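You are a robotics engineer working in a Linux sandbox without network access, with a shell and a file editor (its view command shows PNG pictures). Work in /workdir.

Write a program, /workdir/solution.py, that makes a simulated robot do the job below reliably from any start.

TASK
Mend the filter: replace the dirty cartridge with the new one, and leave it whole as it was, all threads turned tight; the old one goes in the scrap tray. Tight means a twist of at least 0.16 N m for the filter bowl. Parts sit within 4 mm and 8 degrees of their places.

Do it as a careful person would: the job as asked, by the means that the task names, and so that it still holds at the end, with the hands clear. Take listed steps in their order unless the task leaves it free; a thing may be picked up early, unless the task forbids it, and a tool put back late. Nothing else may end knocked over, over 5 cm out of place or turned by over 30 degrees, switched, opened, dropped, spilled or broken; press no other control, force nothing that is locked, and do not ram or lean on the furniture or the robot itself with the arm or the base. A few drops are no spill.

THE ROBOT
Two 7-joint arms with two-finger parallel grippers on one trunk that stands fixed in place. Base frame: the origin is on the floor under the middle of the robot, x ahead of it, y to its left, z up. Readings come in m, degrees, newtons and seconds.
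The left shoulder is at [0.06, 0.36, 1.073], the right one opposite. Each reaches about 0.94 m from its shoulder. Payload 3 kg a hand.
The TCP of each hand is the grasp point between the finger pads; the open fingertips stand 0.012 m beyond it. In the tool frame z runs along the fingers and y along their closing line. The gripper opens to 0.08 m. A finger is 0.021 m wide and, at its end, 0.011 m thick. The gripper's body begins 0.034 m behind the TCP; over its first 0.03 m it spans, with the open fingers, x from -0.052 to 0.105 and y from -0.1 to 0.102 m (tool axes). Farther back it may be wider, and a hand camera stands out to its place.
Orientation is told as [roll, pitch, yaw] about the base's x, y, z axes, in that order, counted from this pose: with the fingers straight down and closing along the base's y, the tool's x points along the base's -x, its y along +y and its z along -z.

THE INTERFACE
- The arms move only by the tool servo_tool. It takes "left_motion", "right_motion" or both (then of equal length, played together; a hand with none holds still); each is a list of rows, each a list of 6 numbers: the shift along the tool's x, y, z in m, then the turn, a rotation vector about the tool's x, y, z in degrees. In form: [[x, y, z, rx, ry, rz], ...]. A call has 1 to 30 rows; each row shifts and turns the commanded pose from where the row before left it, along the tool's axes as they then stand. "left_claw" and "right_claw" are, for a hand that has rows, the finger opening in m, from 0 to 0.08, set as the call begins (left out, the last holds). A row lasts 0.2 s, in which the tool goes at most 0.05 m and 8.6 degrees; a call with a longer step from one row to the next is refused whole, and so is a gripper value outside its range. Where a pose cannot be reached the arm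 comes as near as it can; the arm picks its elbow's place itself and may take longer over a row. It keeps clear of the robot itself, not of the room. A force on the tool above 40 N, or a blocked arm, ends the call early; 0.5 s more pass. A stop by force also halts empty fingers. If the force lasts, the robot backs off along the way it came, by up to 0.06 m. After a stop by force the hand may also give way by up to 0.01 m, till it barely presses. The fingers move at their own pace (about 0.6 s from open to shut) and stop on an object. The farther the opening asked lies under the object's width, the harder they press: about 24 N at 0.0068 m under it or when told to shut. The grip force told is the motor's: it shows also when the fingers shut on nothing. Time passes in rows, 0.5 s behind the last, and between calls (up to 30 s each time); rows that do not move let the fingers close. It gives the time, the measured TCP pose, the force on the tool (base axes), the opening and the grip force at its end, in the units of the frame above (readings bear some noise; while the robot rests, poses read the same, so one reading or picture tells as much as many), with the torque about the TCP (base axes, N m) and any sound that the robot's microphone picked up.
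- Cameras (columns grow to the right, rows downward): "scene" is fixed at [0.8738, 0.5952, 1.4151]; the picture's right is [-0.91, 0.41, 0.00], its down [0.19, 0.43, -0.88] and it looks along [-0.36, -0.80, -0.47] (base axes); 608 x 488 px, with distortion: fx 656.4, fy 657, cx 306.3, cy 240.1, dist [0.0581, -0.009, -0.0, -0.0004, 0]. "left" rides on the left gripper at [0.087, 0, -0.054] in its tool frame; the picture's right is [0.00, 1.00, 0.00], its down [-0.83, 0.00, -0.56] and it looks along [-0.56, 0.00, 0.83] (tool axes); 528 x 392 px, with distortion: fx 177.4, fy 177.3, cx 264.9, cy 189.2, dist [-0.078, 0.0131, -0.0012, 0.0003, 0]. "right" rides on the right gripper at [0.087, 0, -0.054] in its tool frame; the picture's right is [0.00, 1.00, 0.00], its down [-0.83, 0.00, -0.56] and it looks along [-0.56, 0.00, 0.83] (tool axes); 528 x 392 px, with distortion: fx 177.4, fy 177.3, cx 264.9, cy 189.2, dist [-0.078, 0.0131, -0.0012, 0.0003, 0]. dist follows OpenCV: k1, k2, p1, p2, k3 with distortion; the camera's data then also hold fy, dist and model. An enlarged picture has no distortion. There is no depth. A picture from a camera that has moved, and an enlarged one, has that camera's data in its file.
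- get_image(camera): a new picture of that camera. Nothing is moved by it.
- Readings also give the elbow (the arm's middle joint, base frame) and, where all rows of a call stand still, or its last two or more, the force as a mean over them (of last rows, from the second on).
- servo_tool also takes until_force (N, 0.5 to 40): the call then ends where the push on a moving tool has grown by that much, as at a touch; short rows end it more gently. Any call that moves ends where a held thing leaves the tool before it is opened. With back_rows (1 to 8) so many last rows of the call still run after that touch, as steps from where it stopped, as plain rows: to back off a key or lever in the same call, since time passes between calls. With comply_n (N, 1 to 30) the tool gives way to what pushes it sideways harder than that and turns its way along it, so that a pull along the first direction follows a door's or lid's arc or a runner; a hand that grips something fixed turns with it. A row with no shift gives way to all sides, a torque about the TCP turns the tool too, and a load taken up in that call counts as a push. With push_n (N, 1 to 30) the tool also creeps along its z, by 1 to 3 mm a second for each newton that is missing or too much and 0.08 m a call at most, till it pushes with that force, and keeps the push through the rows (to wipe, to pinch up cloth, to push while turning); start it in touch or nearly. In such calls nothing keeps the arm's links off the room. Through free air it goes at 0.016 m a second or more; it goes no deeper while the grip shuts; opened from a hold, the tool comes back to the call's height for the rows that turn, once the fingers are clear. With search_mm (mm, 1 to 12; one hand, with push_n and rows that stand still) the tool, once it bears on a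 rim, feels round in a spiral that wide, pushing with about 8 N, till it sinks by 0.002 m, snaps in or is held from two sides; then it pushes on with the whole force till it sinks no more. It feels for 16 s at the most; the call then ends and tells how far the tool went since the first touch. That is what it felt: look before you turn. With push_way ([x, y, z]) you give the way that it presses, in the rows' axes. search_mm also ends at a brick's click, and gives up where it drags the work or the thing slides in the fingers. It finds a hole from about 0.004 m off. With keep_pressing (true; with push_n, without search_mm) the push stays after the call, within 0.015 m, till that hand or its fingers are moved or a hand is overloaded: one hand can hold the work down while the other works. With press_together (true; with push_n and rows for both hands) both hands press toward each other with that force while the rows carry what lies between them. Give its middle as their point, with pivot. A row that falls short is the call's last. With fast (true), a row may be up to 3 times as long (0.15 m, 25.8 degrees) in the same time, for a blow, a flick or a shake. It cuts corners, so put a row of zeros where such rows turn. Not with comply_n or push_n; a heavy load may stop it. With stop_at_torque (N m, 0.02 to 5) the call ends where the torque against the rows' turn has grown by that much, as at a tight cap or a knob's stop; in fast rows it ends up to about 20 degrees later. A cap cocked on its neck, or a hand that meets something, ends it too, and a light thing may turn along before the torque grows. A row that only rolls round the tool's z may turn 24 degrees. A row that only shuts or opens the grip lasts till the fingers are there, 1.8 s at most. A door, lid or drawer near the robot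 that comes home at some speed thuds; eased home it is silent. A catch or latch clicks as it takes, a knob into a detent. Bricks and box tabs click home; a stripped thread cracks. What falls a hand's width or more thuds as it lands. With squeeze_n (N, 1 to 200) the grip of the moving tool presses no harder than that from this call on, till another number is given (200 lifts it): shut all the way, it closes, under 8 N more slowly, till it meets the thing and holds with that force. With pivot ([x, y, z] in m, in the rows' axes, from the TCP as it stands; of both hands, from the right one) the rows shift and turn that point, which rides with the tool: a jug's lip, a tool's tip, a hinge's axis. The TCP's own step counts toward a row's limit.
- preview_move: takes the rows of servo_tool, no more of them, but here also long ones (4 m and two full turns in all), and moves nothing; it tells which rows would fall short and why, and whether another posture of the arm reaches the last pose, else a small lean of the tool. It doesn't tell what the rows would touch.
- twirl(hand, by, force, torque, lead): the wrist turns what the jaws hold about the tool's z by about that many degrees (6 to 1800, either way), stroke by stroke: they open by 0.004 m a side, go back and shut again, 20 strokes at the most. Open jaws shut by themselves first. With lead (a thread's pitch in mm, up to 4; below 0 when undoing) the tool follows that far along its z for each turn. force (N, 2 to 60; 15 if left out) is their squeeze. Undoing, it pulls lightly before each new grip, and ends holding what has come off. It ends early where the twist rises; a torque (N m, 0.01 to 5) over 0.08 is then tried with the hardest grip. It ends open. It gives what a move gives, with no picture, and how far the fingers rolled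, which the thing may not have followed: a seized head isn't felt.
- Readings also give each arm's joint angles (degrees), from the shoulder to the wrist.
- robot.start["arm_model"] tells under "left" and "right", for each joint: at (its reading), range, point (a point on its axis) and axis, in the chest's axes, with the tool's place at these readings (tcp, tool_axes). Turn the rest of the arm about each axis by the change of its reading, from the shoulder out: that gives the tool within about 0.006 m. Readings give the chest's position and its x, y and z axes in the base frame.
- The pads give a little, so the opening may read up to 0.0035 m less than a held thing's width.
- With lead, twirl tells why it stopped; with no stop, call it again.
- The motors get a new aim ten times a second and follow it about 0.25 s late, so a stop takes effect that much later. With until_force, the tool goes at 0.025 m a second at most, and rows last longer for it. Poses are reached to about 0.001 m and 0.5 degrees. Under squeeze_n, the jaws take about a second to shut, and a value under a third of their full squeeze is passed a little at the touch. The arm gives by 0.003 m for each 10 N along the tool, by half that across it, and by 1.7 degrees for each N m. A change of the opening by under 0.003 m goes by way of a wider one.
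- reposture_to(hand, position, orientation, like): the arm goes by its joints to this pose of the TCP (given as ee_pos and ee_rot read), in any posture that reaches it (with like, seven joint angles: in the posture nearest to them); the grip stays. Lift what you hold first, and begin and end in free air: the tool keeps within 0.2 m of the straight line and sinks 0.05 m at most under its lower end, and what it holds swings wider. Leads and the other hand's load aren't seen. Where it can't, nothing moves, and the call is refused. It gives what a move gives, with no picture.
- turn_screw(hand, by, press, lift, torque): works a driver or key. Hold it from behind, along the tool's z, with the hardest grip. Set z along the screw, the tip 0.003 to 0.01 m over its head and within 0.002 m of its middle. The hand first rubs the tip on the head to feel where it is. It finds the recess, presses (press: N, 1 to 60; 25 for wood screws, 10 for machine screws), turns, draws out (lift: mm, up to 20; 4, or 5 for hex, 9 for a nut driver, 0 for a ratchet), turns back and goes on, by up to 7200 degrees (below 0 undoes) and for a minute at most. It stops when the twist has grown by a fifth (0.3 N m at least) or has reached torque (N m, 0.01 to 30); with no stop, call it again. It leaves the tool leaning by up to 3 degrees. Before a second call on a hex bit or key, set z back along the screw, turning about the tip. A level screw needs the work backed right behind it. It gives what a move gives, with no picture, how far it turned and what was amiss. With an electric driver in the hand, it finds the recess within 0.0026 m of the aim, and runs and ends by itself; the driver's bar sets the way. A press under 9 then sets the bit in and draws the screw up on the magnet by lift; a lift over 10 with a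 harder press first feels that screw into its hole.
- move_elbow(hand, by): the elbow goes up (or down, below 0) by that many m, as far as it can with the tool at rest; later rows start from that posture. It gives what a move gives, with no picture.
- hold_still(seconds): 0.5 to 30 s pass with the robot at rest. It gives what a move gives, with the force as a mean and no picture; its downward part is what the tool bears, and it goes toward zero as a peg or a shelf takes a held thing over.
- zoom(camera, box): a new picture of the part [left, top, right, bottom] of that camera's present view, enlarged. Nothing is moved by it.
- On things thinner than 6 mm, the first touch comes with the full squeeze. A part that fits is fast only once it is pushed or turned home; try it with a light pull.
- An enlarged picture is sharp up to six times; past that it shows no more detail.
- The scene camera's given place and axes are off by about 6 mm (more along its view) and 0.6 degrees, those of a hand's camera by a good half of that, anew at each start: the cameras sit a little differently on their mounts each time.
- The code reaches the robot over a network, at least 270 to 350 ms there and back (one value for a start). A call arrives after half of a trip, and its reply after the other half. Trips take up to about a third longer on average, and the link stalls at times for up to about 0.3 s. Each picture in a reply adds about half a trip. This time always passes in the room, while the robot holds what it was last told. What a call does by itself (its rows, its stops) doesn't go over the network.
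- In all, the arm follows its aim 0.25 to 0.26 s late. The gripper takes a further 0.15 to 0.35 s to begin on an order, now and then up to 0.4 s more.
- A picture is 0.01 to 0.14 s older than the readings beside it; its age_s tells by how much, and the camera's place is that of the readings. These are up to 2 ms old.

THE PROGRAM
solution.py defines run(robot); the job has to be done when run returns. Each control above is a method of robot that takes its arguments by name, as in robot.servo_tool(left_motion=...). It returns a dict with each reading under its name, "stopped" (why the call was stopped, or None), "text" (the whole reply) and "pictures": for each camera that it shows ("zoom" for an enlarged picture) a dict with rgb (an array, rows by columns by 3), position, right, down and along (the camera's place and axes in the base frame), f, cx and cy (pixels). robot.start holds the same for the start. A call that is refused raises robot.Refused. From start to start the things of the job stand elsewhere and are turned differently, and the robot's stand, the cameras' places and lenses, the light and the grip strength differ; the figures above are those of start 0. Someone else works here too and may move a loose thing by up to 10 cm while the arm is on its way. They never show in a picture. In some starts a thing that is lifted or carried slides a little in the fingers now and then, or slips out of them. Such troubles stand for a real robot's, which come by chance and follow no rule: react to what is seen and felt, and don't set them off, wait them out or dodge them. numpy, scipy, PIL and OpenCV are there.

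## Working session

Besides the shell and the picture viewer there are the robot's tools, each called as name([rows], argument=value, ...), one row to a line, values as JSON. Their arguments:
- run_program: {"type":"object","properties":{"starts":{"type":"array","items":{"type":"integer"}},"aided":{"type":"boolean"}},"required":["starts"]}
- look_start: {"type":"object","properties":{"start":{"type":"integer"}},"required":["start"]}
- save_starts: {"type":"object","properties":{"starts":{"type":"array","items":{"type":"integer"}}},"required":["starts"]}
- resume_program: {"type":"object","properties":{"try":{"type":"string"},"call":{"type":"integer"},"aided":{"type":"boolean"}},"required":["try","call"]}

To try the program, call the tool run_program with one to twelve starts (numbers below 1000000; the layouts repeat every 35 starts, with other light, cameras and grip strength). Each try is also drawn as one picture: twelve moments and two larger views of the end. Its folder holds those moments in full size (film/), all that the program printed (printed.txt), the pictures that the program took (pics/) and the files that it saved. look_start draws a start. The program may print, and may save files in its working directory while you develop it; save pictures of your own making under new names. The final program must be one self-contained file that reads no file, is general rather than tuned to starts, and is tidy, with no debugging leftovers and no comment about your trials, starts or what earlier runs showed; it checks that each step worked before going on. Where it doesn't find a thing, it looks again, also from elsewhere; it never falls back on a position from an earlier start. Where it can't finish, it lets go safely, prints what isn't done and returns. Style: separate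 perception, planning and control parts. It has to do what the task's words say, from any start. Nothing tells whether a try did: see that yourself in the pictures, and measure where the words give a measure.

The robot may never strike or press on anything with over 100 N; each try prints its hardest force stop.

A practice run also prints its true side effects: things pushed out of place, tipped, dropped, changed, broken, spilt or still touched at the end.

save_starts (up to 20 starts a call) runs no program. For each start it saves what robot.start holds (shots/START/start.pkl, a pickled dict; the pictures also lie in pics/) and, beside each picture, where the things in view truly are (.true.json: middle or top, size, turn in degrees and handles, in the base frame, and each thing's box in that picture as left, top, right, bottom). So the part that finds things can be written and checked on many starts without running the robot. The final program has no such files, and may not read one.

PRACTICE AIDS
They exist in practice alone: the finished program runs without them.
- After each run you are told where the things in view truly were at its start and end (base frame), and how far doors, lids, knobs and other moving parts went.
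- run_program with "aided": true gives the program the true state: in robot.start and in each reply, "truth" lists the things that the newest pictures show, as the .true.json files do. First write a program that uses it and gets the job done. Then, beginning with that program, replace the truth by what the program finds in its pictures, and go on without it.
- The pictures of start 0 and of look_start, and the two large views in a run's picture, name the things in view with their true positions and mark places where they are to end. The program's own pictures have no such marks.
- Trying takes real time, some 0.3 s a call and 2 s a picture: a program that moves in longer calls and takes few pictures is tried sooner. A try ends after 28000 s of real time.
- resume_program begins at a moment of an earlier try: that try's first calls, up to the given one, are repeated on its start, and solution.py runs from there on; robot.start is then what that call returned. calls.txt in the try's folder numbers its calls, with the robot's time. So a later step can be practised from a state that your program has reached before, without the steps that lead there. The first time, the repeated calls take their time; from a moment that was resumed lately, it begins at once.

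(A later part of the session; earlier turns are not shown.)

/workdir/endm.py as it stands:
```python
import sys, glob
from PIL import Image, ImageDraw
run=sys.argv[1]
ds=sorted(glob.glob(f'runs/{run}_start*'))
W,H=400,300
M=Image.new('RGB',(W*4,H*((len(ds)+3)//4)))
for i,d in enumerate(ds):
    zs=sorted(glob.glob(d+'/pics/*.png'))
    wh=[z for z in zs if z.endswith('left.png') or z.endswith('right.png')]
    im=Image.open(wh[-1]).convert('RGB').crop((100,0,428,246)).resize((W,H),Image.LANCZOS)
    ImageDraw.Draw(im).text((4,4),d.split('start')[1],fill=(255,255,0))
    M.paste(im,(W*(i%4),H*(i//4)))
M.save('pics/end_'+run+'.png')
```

```bash
cd /workdir; cmp sol.py solution.py && cmp v/cand_050.py solution.py && echo clean
```

```text
clean
```

run_program(starts=[700030,700031,700032,700033,700034,700035,700036,700037,700038], aided=false)

```text
start 700030: the program ran to its end; ended at 400 s after 194 calls; force stops 0; side effects: none; picture: runs/053_start700030/film.png
truly, at the start (base frame, m): cartridge middle [0.76, 0.2, 0.872], turned 111.0 degrees; filter bowl middle [0.74, 0.035, 0.91], turned -90.0 degrees; dirty cartridge middle [0.74, 0.035, 0.91], turned -90.0 degrees; scrap top [0.613, 0.041, 0.854], turned -13.0 degrees; blue t-shirt middle [0.633, 0.319, 0.876]; scrap tray middle [0.613, 0.041, 0.861], turned -13.0 degrees
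truly, at the end (base frame, m): cartridge middle [0.739, 0.035, 0.91], turned 108.0 degrees; filter bowl middle [0.74, 0.035, 0.91], turned -24.0 degrees; dirty cartridge middle [0.612, 0.042, 0.876], turned -90.0 degrees; scrap top [0.613, 0.041, 0.854], turned -13.0 degrees; scrap tray middle [0.613, 0.041, 0.861], turned -13.0 degrees; blue t-shirt middle [0.633, 0.319, 0.876]
The filter is mended.

start 700031: the program ran to its end; ended at 422 s after 220 calls; force stops 0; side effects: none; picture: runs/053_start700031/film.png
truly, at the start (base frame, m): cartridge middle [0.667, -0.034, 0.872], turned 107.0 degrees; filter bowl middle [0.79, -0.115, 0.91], turned -90.0 degrees; dirty cartridge middle [0.79, -0.115, 0.91], turned -90.0 degrees; scrap top [0.653, -0.163, 0.854], turned -90.0 degrees; blue t-shirt middle [0.682, 0.169, 0.876]; scrap tray middle [0.653, -0.163, 0.861], turned -90.0 degrees
truly, at the end (base frame, m): cartridge middle [0.79, -0.115, 0.91], turned 107.0 degrees; filter bowl middle [0.79, -0.115, 0.91], turned -144.0 degrees; dirty cartridge middle [0.652, -0.163, 0.876], turned -135.0 degrees; scrap top [0.653, -0.163, 0.854], turned -90.0 degrees; scrap tray middle [0.653, -0.163, 0.861], turned -90.0 degrees; blue t-shirt middle [0.682, 0.169, 0.876]
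The filter is mended.

start 700032: the program ran to its end; ended at 407 s after 210 calls; force stops 0; side effects: none; picture: runs/053_start700032/film.png
truly, at the start (base frame, m): cartridge middle [0.687, 0.002, 0.872], turned 70.0 degrees; filter bowl middle [0.79, -0.115, 0.91], turned -90.0 degrees; dirty cartridge middle [0.79, -0.115, 0.91], turned -90.0 degrees; scrap top [0.677, -0.177, 0.854], turned -85.0 degrees; blue t-shirt middle [0.682, 0.169, 0.876]; scrap tray middle [0.677, -0.177, 0.861], turned -85.0 degrees
truly, at the end (base frame, m): cartridge middle [0.789, -0.115, 0.91], turned 70.0 degrees; filter bowl middle [0.79, -0.115, 0.91], turned -96.0 degrees; dirty cartridge middle [0.674, -0.177, 0.876], turned -90.0 degrees; scrap top [0.677, -0.177, 0.854], turned -85.0 degrees; scrap tray middle [0.677, -0.177, 0.861], turned -85.0 degrees; blue t-shirt middle [0.682, 0.169, 0.876]
The filter is mended.

start 700033: the program ran to its end; ended at 439 s after 229 calls; force stops 0; side effects: none; picture: runs/053_start700033/film.png
truly, at the start (base frame, m): cartridge middle [0.768, -0.156, 0.872], turned -144.0 degrees; filter bowl middle [0.79, -0.065, 0.91], turned -90.0 degrees; dirty cartridge middle [0.79, -0.065, 0.91], turned -90.0 degrees; scrap top [0.645, -0.037, 0.854], turned -164.0 degrees; blue t-shirt middle [0.682, 0.219, 0.876]; scrap tray middle [0.645, -0.037, 0.861], turned -164.0 degrees
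truly, at the end (base frame, m): cartridge middle [0.79, -0.065, 0.91], turned -130.0 degrees; filter bowl middle [0.79, -0.065, 0.91], turned -52.0 degrees; dirty cartridge middle [0.644, -0.038, 0.876], turned -90.0 degrees; scrap top [0.645, -0.037, 0.854], turned -164.0 degrees; scrap tray middle [0.645, -0.037, 0.861], turned -164.0 degrees; blue t-shirt middle [0.682, 0.219, 0.876]
Setback: the new cartridge doesn't show where it was.
The filter is mended.

start 700034: the program ran to its end; ended at 409 s after 202 calls; force stops 0; side effects: none; picture: runs/053_start700034/film.png
truly, at the start (base frame, m): cartridge middle [0.521, 0.083, 0.872], turned 142.0 degrees; filter bowl middle [0.64, -0.065, 0.91], turned -90.0 degrees; dirty cartridge middle [0.64, -0.065, 0.91], turned -90.0 degrees; scrap top [0.496, -0.09, 0.854], turned 178.0 degrees; blue t-shirt middle [0.532, 0.219, 0.876]; scrap tray middle [0.496, -0.09, 0.861], turned 178.0 degrees; cup pallet middle [0.75, 0.395, 0.875], turned -90.0 degrees
truly, at the end (base frame, m): cartridge middle [0.639, -0.065, 0.91], turned 126.0 degrees; filter bowl middle [0.64, -0.065, 0.91], turned -93.0 degrees; dirty cartridge middle [0.496, -0.089, 0.876], turned -89.0 degrees; scrap top [0.496, -0.09, 0.854], turned 178.0 degrees; scrap tray middle [0.496, -0.09, 0.861], turned 178.0 degrees; blue t-shirt middle [0.533, 0.219, 0.875]
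The filter is mended.

start 700035: the program ran to its end; ended at 389 s after 190 calls; force stops 0; side effects: none; picture: runs/053_start700035/film.png
truly, at the start (base frame, m): cartridge middle [0.57, 0.037, 0.872], turned 19.0 degrees; filter bowl middle [0.74, -0.065, 0.91], turned -90.0 degrees; dirty cartridge middle [0.74, -0.065, 0.91], turned -90.0 degrees; scrap top [0.594, -0.085, 0.854], turned -70.0 degrees; blue t-shirt middle [0.632, 0.219, 0.876]; scrap tray middle [0.594, -0.085, 0.861], turned -70.0 degrees
truly, at the end (base frame, m): cartridge middle [0.739, -0.066, 0.91], turned 19.0 degrees; filter bowl middle [0.74, -0.065, 0.91], turned -73.0 degrees; dirty cartridge middle [0.591, -0.084, 0.876], turned -90.0 degrees; scrap top [0.594, -0.085, 0.854], turned -70.0 degrees; scrap tray middle [0.594, -0.085, 0.861], turned -70.0 degrees; blue t-shirt middle [0.632, 0.219, 0.876]
The filter is mended.

start 700036: the program ran to its end; ended at 406 s after 202 calls; force stops 0; side effects: none; picture: runs/053_start700036/film.png
truly, at the start (base frame, m): cartridge middle [0.434, 0.1, 0.872], turned -12.0 degrees; filter bowl middle [0.64, -0.015, 0.91], turned -90.0 degrees; dirty cartridge middle [0.64, -0.015, 0.91], turned -90.0 degrees; scrap top [0.493, -0.054, 0.854], turned -20.0 degrees; blue t-shirt middle [0.532, 0.269, 0.876]; scrap tray middle [0.493, -0.054, 0.861], turned -20.0 degrees; cup pallet middle [0.75, 0.445, 0.875], turned -90.0 degrees
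truly, at the end (base frame, m): cartridge middle [0.64, -0.015, 0.91], turned -13.0 degrees; filter bowl middle [0.64, -0.015, 0.91], turned -139.0 degrees; dirty cartridge middle [0.493, -0.055, 0.876], turned -135.0 degrees; scrap top [0.493, -0.054, 0.854], turned -20.0 degrees; scrap tray middle [0.493, -0.054, 0.861], turned -20.0 degrees; blue t-shirt middle [0.532, 0.269, 0.876]
The filter is mended.

start 700037: the program ran to its end; ended at 396 s after 199 calls; force stops 0; side effects: none; picture: runs/053_start700037/film.png
truly, at the start (base frame, m): cartridge middle [0.661, -0.012, 0.872], turned 18.0 degrees; filter bowl middle [0.74, -0.115, 0.91], turned -90.0 degrees; dirty cartridge middle [0.74, -0.115, 0.91], turned -90.0 degrees; scrap top [0.596, -0.128, 0.854], turned -88.0 degrees; blue t-shirt middle [0.632, 0.169, 0.876]; scrap tray middle [0.596, -0.128, 0.861], turned -88.0 degrees; cup pallet middle [0.85, 0.345, 0.875], turned -90.0 degrees
truly, at the end (base frame, m): cartridge middle [0.74, -0.114, 0.91], turned -12.0 degrees; filter bowl middle [0.74, -0.115, 0.91], turned -77.0 degrees; dirty cartridge middle [0.595, -0.127, 0.876], turned -101.0 degrees; scrap top [0.596, -0.128, 0.854], turned -88.0 degrees; scrap tray middle [0.596, -0.128, 0.861], turned -88.0 degrees; blue t-shirt middle [0.632, 0.169, 0.876]
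The filter is mended.

start 700038: the program ran to its end; ended at 445 s after 237 calls; force stops 0; side effects: none; picture: runs/053_start700038/film.png
truly, at the start (base frame, m): cartridge middle [0.602, -0.036, 0.872], turned -176.0 degrees; filter bowl middle [0.64, 0.035, 0.91], turned -90.0 degrees; dirty cartridge middle [0.64, 0.035, 0.91], turned -90.0 degrees; scrap top [0.475, 0.009, 0.854], turned -97.0 degrees; blue t-shirt middle [0.533, 0.319, 0.876]; scrap tray middle [0.475, 0.009, 0.861], turned -97.0 degrees; cup pallet middle [0.75, 0.495, 0.875], turned -90.0 degrees
truly, at the end (base frame, m): cartridge middle [0.639, 0.035, 0.91], turned -162.0 degrees; filter bowl middle [0.64, 0.035, 0.91], turned -73.0 degrees; dirty cartridge middle [0.475, 0.006, 0.876], turned -75.0 degrees; scrap top [0.475, 0.009, 0.854], turned -97.0 degrees; scrap tray middle [0.475, 0.009, 0.861], turned -97.0 degrees; blue t-shirt middle [0.533, 0.319, 0.876]
Setback: the new cartridge doesn't show where it was.
The filter is mended.
```

run_program(starts=[700039,700040,700041,700042,700043,700044,700045,700046,700047,700048], aided=false)

```text
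start 700039: the program ran to its end; ended at 418 s after 200 calls; force stops 0; side effects: none; picture: runs/054_start700039/film.png
truly, at the start (base frame, m): cartridge middle [0.531, 0.065, 0.872], turned -58.0 degrees; filter bowl middle [0.69, -0.065, 0.91], turned -90.0 degrees; dirty cartridge middle [0.69, -0.065, 0.91], turned -90.0 degrees; scrap top [0.539, -0.072, 0.854], turned -32.0 degrees; scrap tray middle [0.539, -0.072, 0.861], turned -32.0 degrees; blue t-shirt middle [0.582, 0.219, 0.876]; cup pallet middle [0.8, 0.395, 0.875], turned -90.0 degrees
truly, at the end (base frame, m): cartridge middle [0.69, -0.065, 0.91], turned -59.0 degrees; filter bowl middle [0.69, -0.065, 0.91], turned -124.0 degrees; dirty cartridge middle [0.537, -0.07, 0.876], turned -90.0 degrees; scrap top [0.539, -0.072, 0.854], turned -32.0 degrees; scrap tray middle [0.539, -0.072, 0.861], turned -32.0 degrees; blue t-shirt middle [0.582, 0.219, 0.876]
The filter is mended.

start 700040: the program ran to its end; ended at 407 s after 204 calls; force stops 0; side effects: none; picture: runs/054_start700040/film.png
truly, at the start (base frame, m): cartridge middle [0.727, -0.17, 0.872], turned -34.0 degrees; filter bowl middle [0.79, -0.115, 0.91], turned -90.0 degrees; dirty cartridge middle [0.79, -0.115, 0.91], turned -90.0 degrees; scrap top [0.63, -0.129, 0.854], turned -97.0 degrees; blue t-shirt middle [0.682, 0.169, 0.876]; scrap tray middle [0.63, -0.129, 0.861], turned -97.0 degrees
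truly, at the end (base frame, m): cartridge middle [0.791, -0.115, 0.91], turned -33.0 degrees; filter bowl middle [0.79, -0.115, 0.91], turned -127.0 degrees; dirty cartridge middle [0.63, -0.128, 0.876], turned -60.0 degrees; scrap top [0.63, -0.129, 0.854], turned -97.0 degrees; scrap tray middle [0.63, -0.129, 0.861], turned -97.0 degrees; blue t-shirt middle [0.682, 0.169, 0.876]
The filter is mended.

start 700041: the program ran to its end; ended at 390 s after 199 calls; force stops 0; side effects: none; picture: runs/054_start700041/film.png
truly, at the start (base frame, m): cartridge middle [0.564, 0.05, 0.872], turned 164.0 degrees; filter bowl middle [0.74, -0.015, 0.91], turned -90.0 degrees; dirty cartridge middle [0.74, -0.015, 0.91], turned -90.0 degrees; scrap top [0.595, -0.063, 0.854], turned -89.0 degrees; blue t-shirt middle [0.632, 0.269, 0.876]; scrap tray middle [0.595, -0.063, 0.861], turned -89.0 degrees
truly, at the end (base frame, m): cartridge middle [0.74, -0.016, 0.91], turned 164.0 degrees; filter bowl middle [0.74, -0.015, 0.91], turned -61.0 degrees; dirty cartridge middle [0.594, -0.065, 0.876], turned -102.0 degrees; scrap top [0.595, -0.063, 0.854], turned -89.0 degrees; scrap tray middle [0.595, -0.063, 0.861], turned -89.0 degrees; blue t-shirt middle [0.632, 0.269, 0.876]
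The filter is mended.

start 700042: the program ran to its end; ended at 421 s after 209 calls; force stops 0; side effects: none; picture: runs/054_start700042/film.png
truly, at the start (base frame, m): cartridge middle [0.71, 0.018, 0.872], turned 112.0 degrees; filter bowl middle [0.69, -0.115, 0.91], turned -90.0 degrees; dirty cartridge middle [0.69, -0.115, 0.91], turned -90.0 degrees; scrap top [0.549, -0.114, 0.854], turned -34.0 degrees; blue t-shirt middle [0.582, 0.169, 0.876]; cup pallet middle [0.8, 0.345, 0.875], turned -90.0 degrees; scrap tray middle [0.549, -0.114, 0.861], turned -34.0 degrees
truly, at the end (base frame, m): cartridge middle [0.689, -0.115, 0.91], turned 127.0 degrees; filter bowl middle [0.69, -0.115, 0.91], turned -153.0 degrees; dirty cartridge middle [0.546, -0.115, 0.876], turned -113.0 degrees; scrap top [0.549, -0.114, 0.854], turned -34.0 degrees; scrap tray middle [0.549, -0.114, 0.861], turned -34.0 degrees; blue t-shirt middle [0.582, 0.169, 0.876]
The filter is mended.

start 700043: the program ran to its end; ended at 408 s after 201 calls; force stops 0; side effects: none; picture: runs/054_start700043/film.png
truly, at the start (base frame, m): cartridge middle [0.668, 0.171, 0.872], turned 73.0 degrees; filter bowl middle [0.74, 0.085, 0.91], turned -90.0 degrees; dirty cartridge middle [0.74, 0.085, 0.91], turned -90.0 degrees; scrap top [0.605, 0.034, 0.854], turned -91.0 degrees; blue t-shirt middle [0.633, 0.369, 0.876]; scrap tray middle [0.605, 0.034, 0.861], turned -91.0 degrees
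truly, at the end (base frame, m): cartridge middle [0.74, 0.085, 0.91], turned 74.0 degrees; filter bowl middle [0.74, 0.085, 0.91], turned -96.0 degrees; dirty cartridge middle [0.605, 0.033, 0.876], turned -135.0 degrees; scrap top [0.605, 0.034, 0.854], turned -91.0 degrees; scrap tray middle [0.605, 0.034, 0.861], turned -91.0 degrees; blue t-shirt middle [0.633, 0.369, 0.876]
The filter is mended.

start 700044: the program ran to its end; ended at 382 s after 197 calls; force stops 0; side effects: none; picture: runs/054_start700044/film.png
truly, at the start (base frame, m): cartridge middle [0.744, 0.107, 0.872], turned 22.0 degrees; filter bowl middle [0.69, -0.015, 0.91], turned -90.0 degrees; dirty cartridge middle [0.69, -0.015, 0.91], turned -90.0 degrees; scrap top [0.535, -0.01, 0.854], turned -75.0 degrees; blue t-shirt middle [0.582, 0.269, 0.876]; scrap tray middle [0.535, -0.01, 0.861], turned -75.0 degrees
truly, at the end (base frame, m): cartridge middle [0.69, -0.015, 0.91], turned 22.0 degrees; filter bowl middle [0.69, -0.015, 0.91], turned -32.0 degrees; dirty cartridge middle [0.535, -0.009, 0.876], turned -90.0 degrees; scrap top [0.535, -0.01, 0.854], turned -75.0 degrees; scrap tray middle [0.535, -0.01, 0.861], turned -75.0 degrees; blue t-shirt middle [0.582, 0.269, 0.876]
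The filter is mended.

start 700045: the program ran to its end; ended at 408 s after 200 calls; force stops 0; side effects: none; picture: runs/054_start700045/film.png
truly, at the start (base frame, m): cartridge middle [0.692, -0.023, 0.872], turned -111.0 degrees; filter bowl middle [0.69, -0.115, 0.91], turned -90.0 degrees; dirty cartridge middle [0.69, -0.115, 0.91], turned -90.0 degrees; scrap top [0.53, -0.125, 0.854], turned 16.0 degrees; blue t-shirt middle [0.582, 0.169, 0.876]; scrap tray middle [0.53, -0.125, 0.861], turned 16.0 degrees; cup pallet middle [0.8, 0.345, 0.875], turned -90.0 degrees
truly, at the end (base frame, m): cartridge middle [0.689, -0.115, 0.91], turned -112.0 degrees; filter bowl middle [0.69, -0.115, 0.91], turned -93.0 degrees; dirty cartridge middle [0.527, -0.123, 0.876], turned -75.0 degrees; scrap top [0.53, -0.125, 0.854], turned 16.0 degrees; scrap tray middle [0.53, -0.125, 0.861], turned 16.0 degrees; blue t-shirt middle [0.582, 0.169, 0.876]
The filter is mended.

start 700046: the program ran to its end; ended at 409 s after 203 calls; force stops 0; side effects: none; picture: runs/054_start700046/film.png
truly, at the start (base frame, m): cartridge middle [0.55, 0.12, 0.872], turned -161.0 degrees; filter bowl middle [0.69, 0.035, 0.91], turned -90.0 degrees; dirty cartridge middle [0.69, 0.035, 0.91], turned -90.0 degrees; scrap top [0.532, -0.021, 0.854], turned 70.0 degrees; blue t-shirt middle [0.583, 0.319, 0.876]; scrap tray middle [0.532, -0.021, 0.861], turned 70.0 degrees
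truly, at the end (base frame, m): cartridge middle [0.689, 0.034, 0.91], turned -161.0 degrees; filter bowl middle [0.69, 0.035, 0.91], turned -78.0 degrees; dirty cartridge middle [0.531, -0.021, 0.876], turned -150.0 degrees; scrap top [0.532, -0.021, 0.854], turned 70.0 degrees; scrap tray middle [0.532, -0.021, 0.861], turned 70.0 degrees; blue t-shirt middle [0.583, 0.319, 0.876]
The filter is mended.

start 700047: the program ran to its end; ended at 728 s after 362 calls; force stops 0; side effects: none; picture: runs/054_start700047/film.png
truly, at the start (base frame, m): cartridge middle [0.761, 0.141, 0.872], turned -180.0 degrees; filter bowl middle [0.69, 0.035, 0.91], turned -90.0 degrees; dirty cartridge middle [0.69, 0.035, 0.91], turned -90.0 degrees; scrap top [0.526, 0.065, 0.854], turned -73.0 degrees; blue t-shirt middle [0.583, 0.319, 0.876]; scrap tray middle [0.526, 0.065, 0.861], turned -73.0 degrees
truly, at the end (base frame, m): cartridge middle [0.69, 0.034, 0.91], turned -138.0 degrees; filter bowl middle [0.69, 0.035, 0.91], turned -90.0 degrees; dirty cartridge middle [0.526, 0.066, 0.876], turned -105.0 degrees; scrap top [0.526, 0.065, 0.854], turned -73.0 degrees; scrap tray middle [0.526, 0.065, 0.861], turned -73.0 degrees; blue t-shirt middle [0.585, 0.317, 0.872]
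Setback: the part slipped out of the fingers.
Setback: the hand met something on its way down.
The filter is mended.

start 700048: the program ran to its end; ended at 402 s after 202 calls; force stops 0; side effects: none; picture: runs/054_start700048/film.png
truly, at the start (base frame, m): cartridge middle [0.578, -0.105, 0.872], turned 150.0 degrees; filter bowl middle [0.64, -0.015, 0.91], turned -90.0 degrees; dirty cartridge middle [0.64, -0.015, 0.91], turned -90.0 degrees; scrap top [0.52, 0.06, 0.854], turned -13.0 degrees; blue t-shirt middle [0.532, 0.269, 0.876]; scrap tray middle [0.52, 0.06, 0.861], turned -13.0 degrees
truly, at the end (base frame, m): cartridge middle [0.641, -0.016, 0.91], turned 149.0 degrees; filter bowl middle [0.64, -0.015, 0.91], turned -86.0 degrees; dirty cartridge middle [0.519, 0.058, 0.876], turned -150.0 degrees; scrap top [0.52, 0.06, 0.854], turned -13.0 degrees; scrap tray middle [0.52, 0.06, 0.861], turned -13.0 degrees; blue t-shirt middle [0.532, 0.269, 0.876]
The filter is mended.
```

```bash
cd /workdir; python endm.py 054; cmp solution.py runs/054_start700047/solution.py && echo "final file is the one tried"; for r in 050 051 053 054; do grep -H Setback runs/${r}_start*/printed.txt | cut -c6-100; done
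```

```text
final file is the one tried
051_start3030/printed.txt:Setback: the new cartridge doesn't show where it was.
051_start3037/printed.txt:Setback: the bowl doesn't show where it was.
051_start3037/printed.txt:Setback: stopped in row 9 (right hand): the force on the tool passed 
051_start3039/printed.txt:Setback: the new cartridge doesn't show where it was.
053_start700033/printed.txt:Setback: the new cartridge doesn't show where it was.
053_start700038/printed.txt:Setback: the new cartridge doesn't show where it was.
054_start700047/printed.txt:Setback: the part slipped out of the fingers.
054_start700047/printed.txt:Setback: the hand met something on its way down.
```

View /workdir/pics/end_054.png

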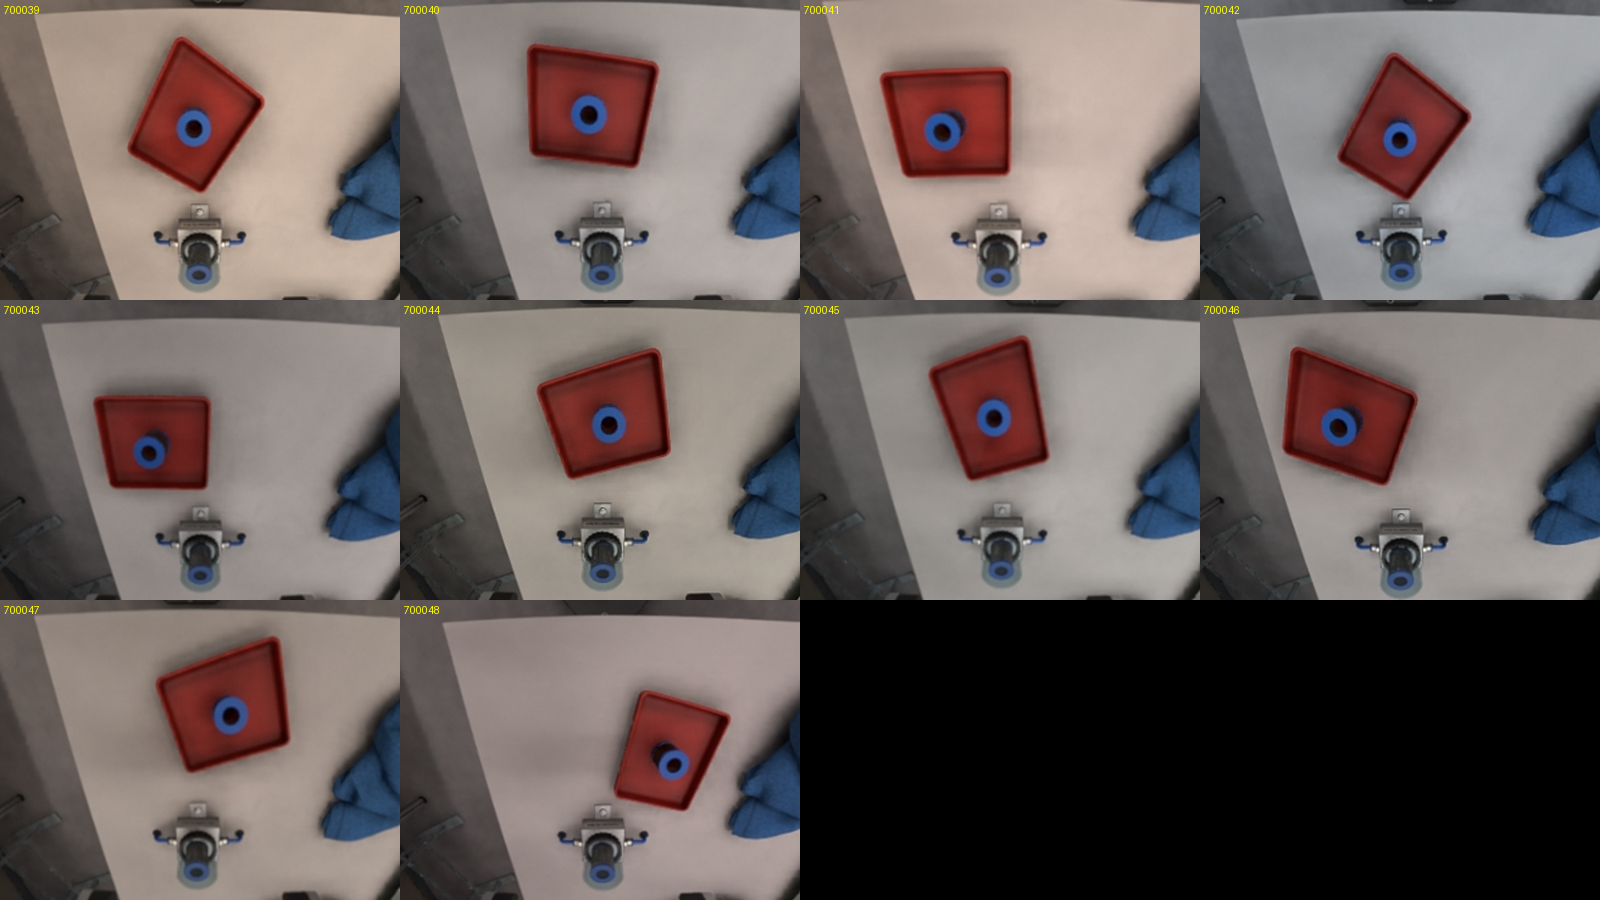

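View /workdir/runs/054_start700047/film.png

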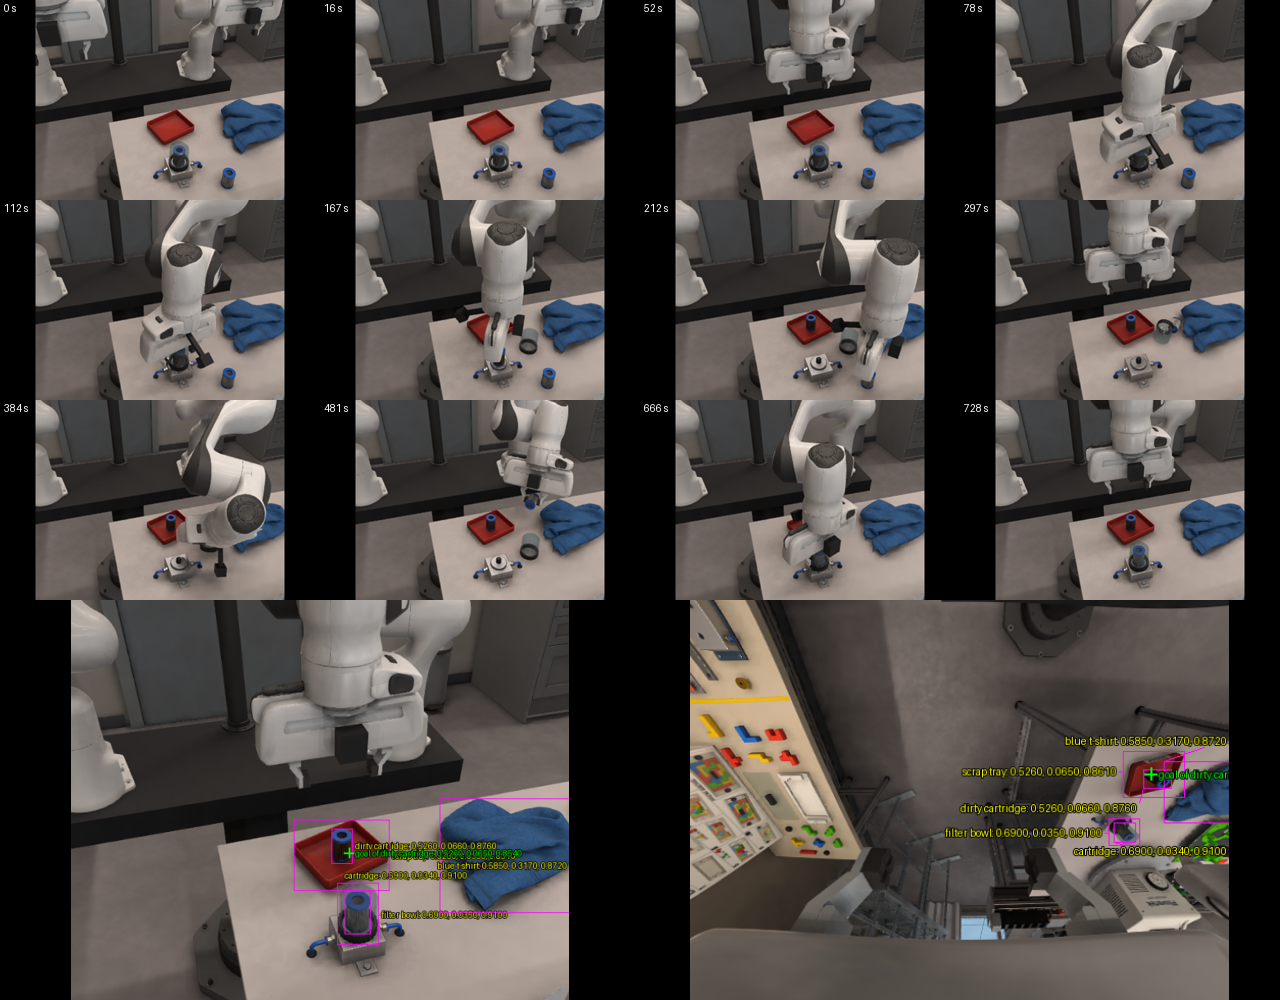

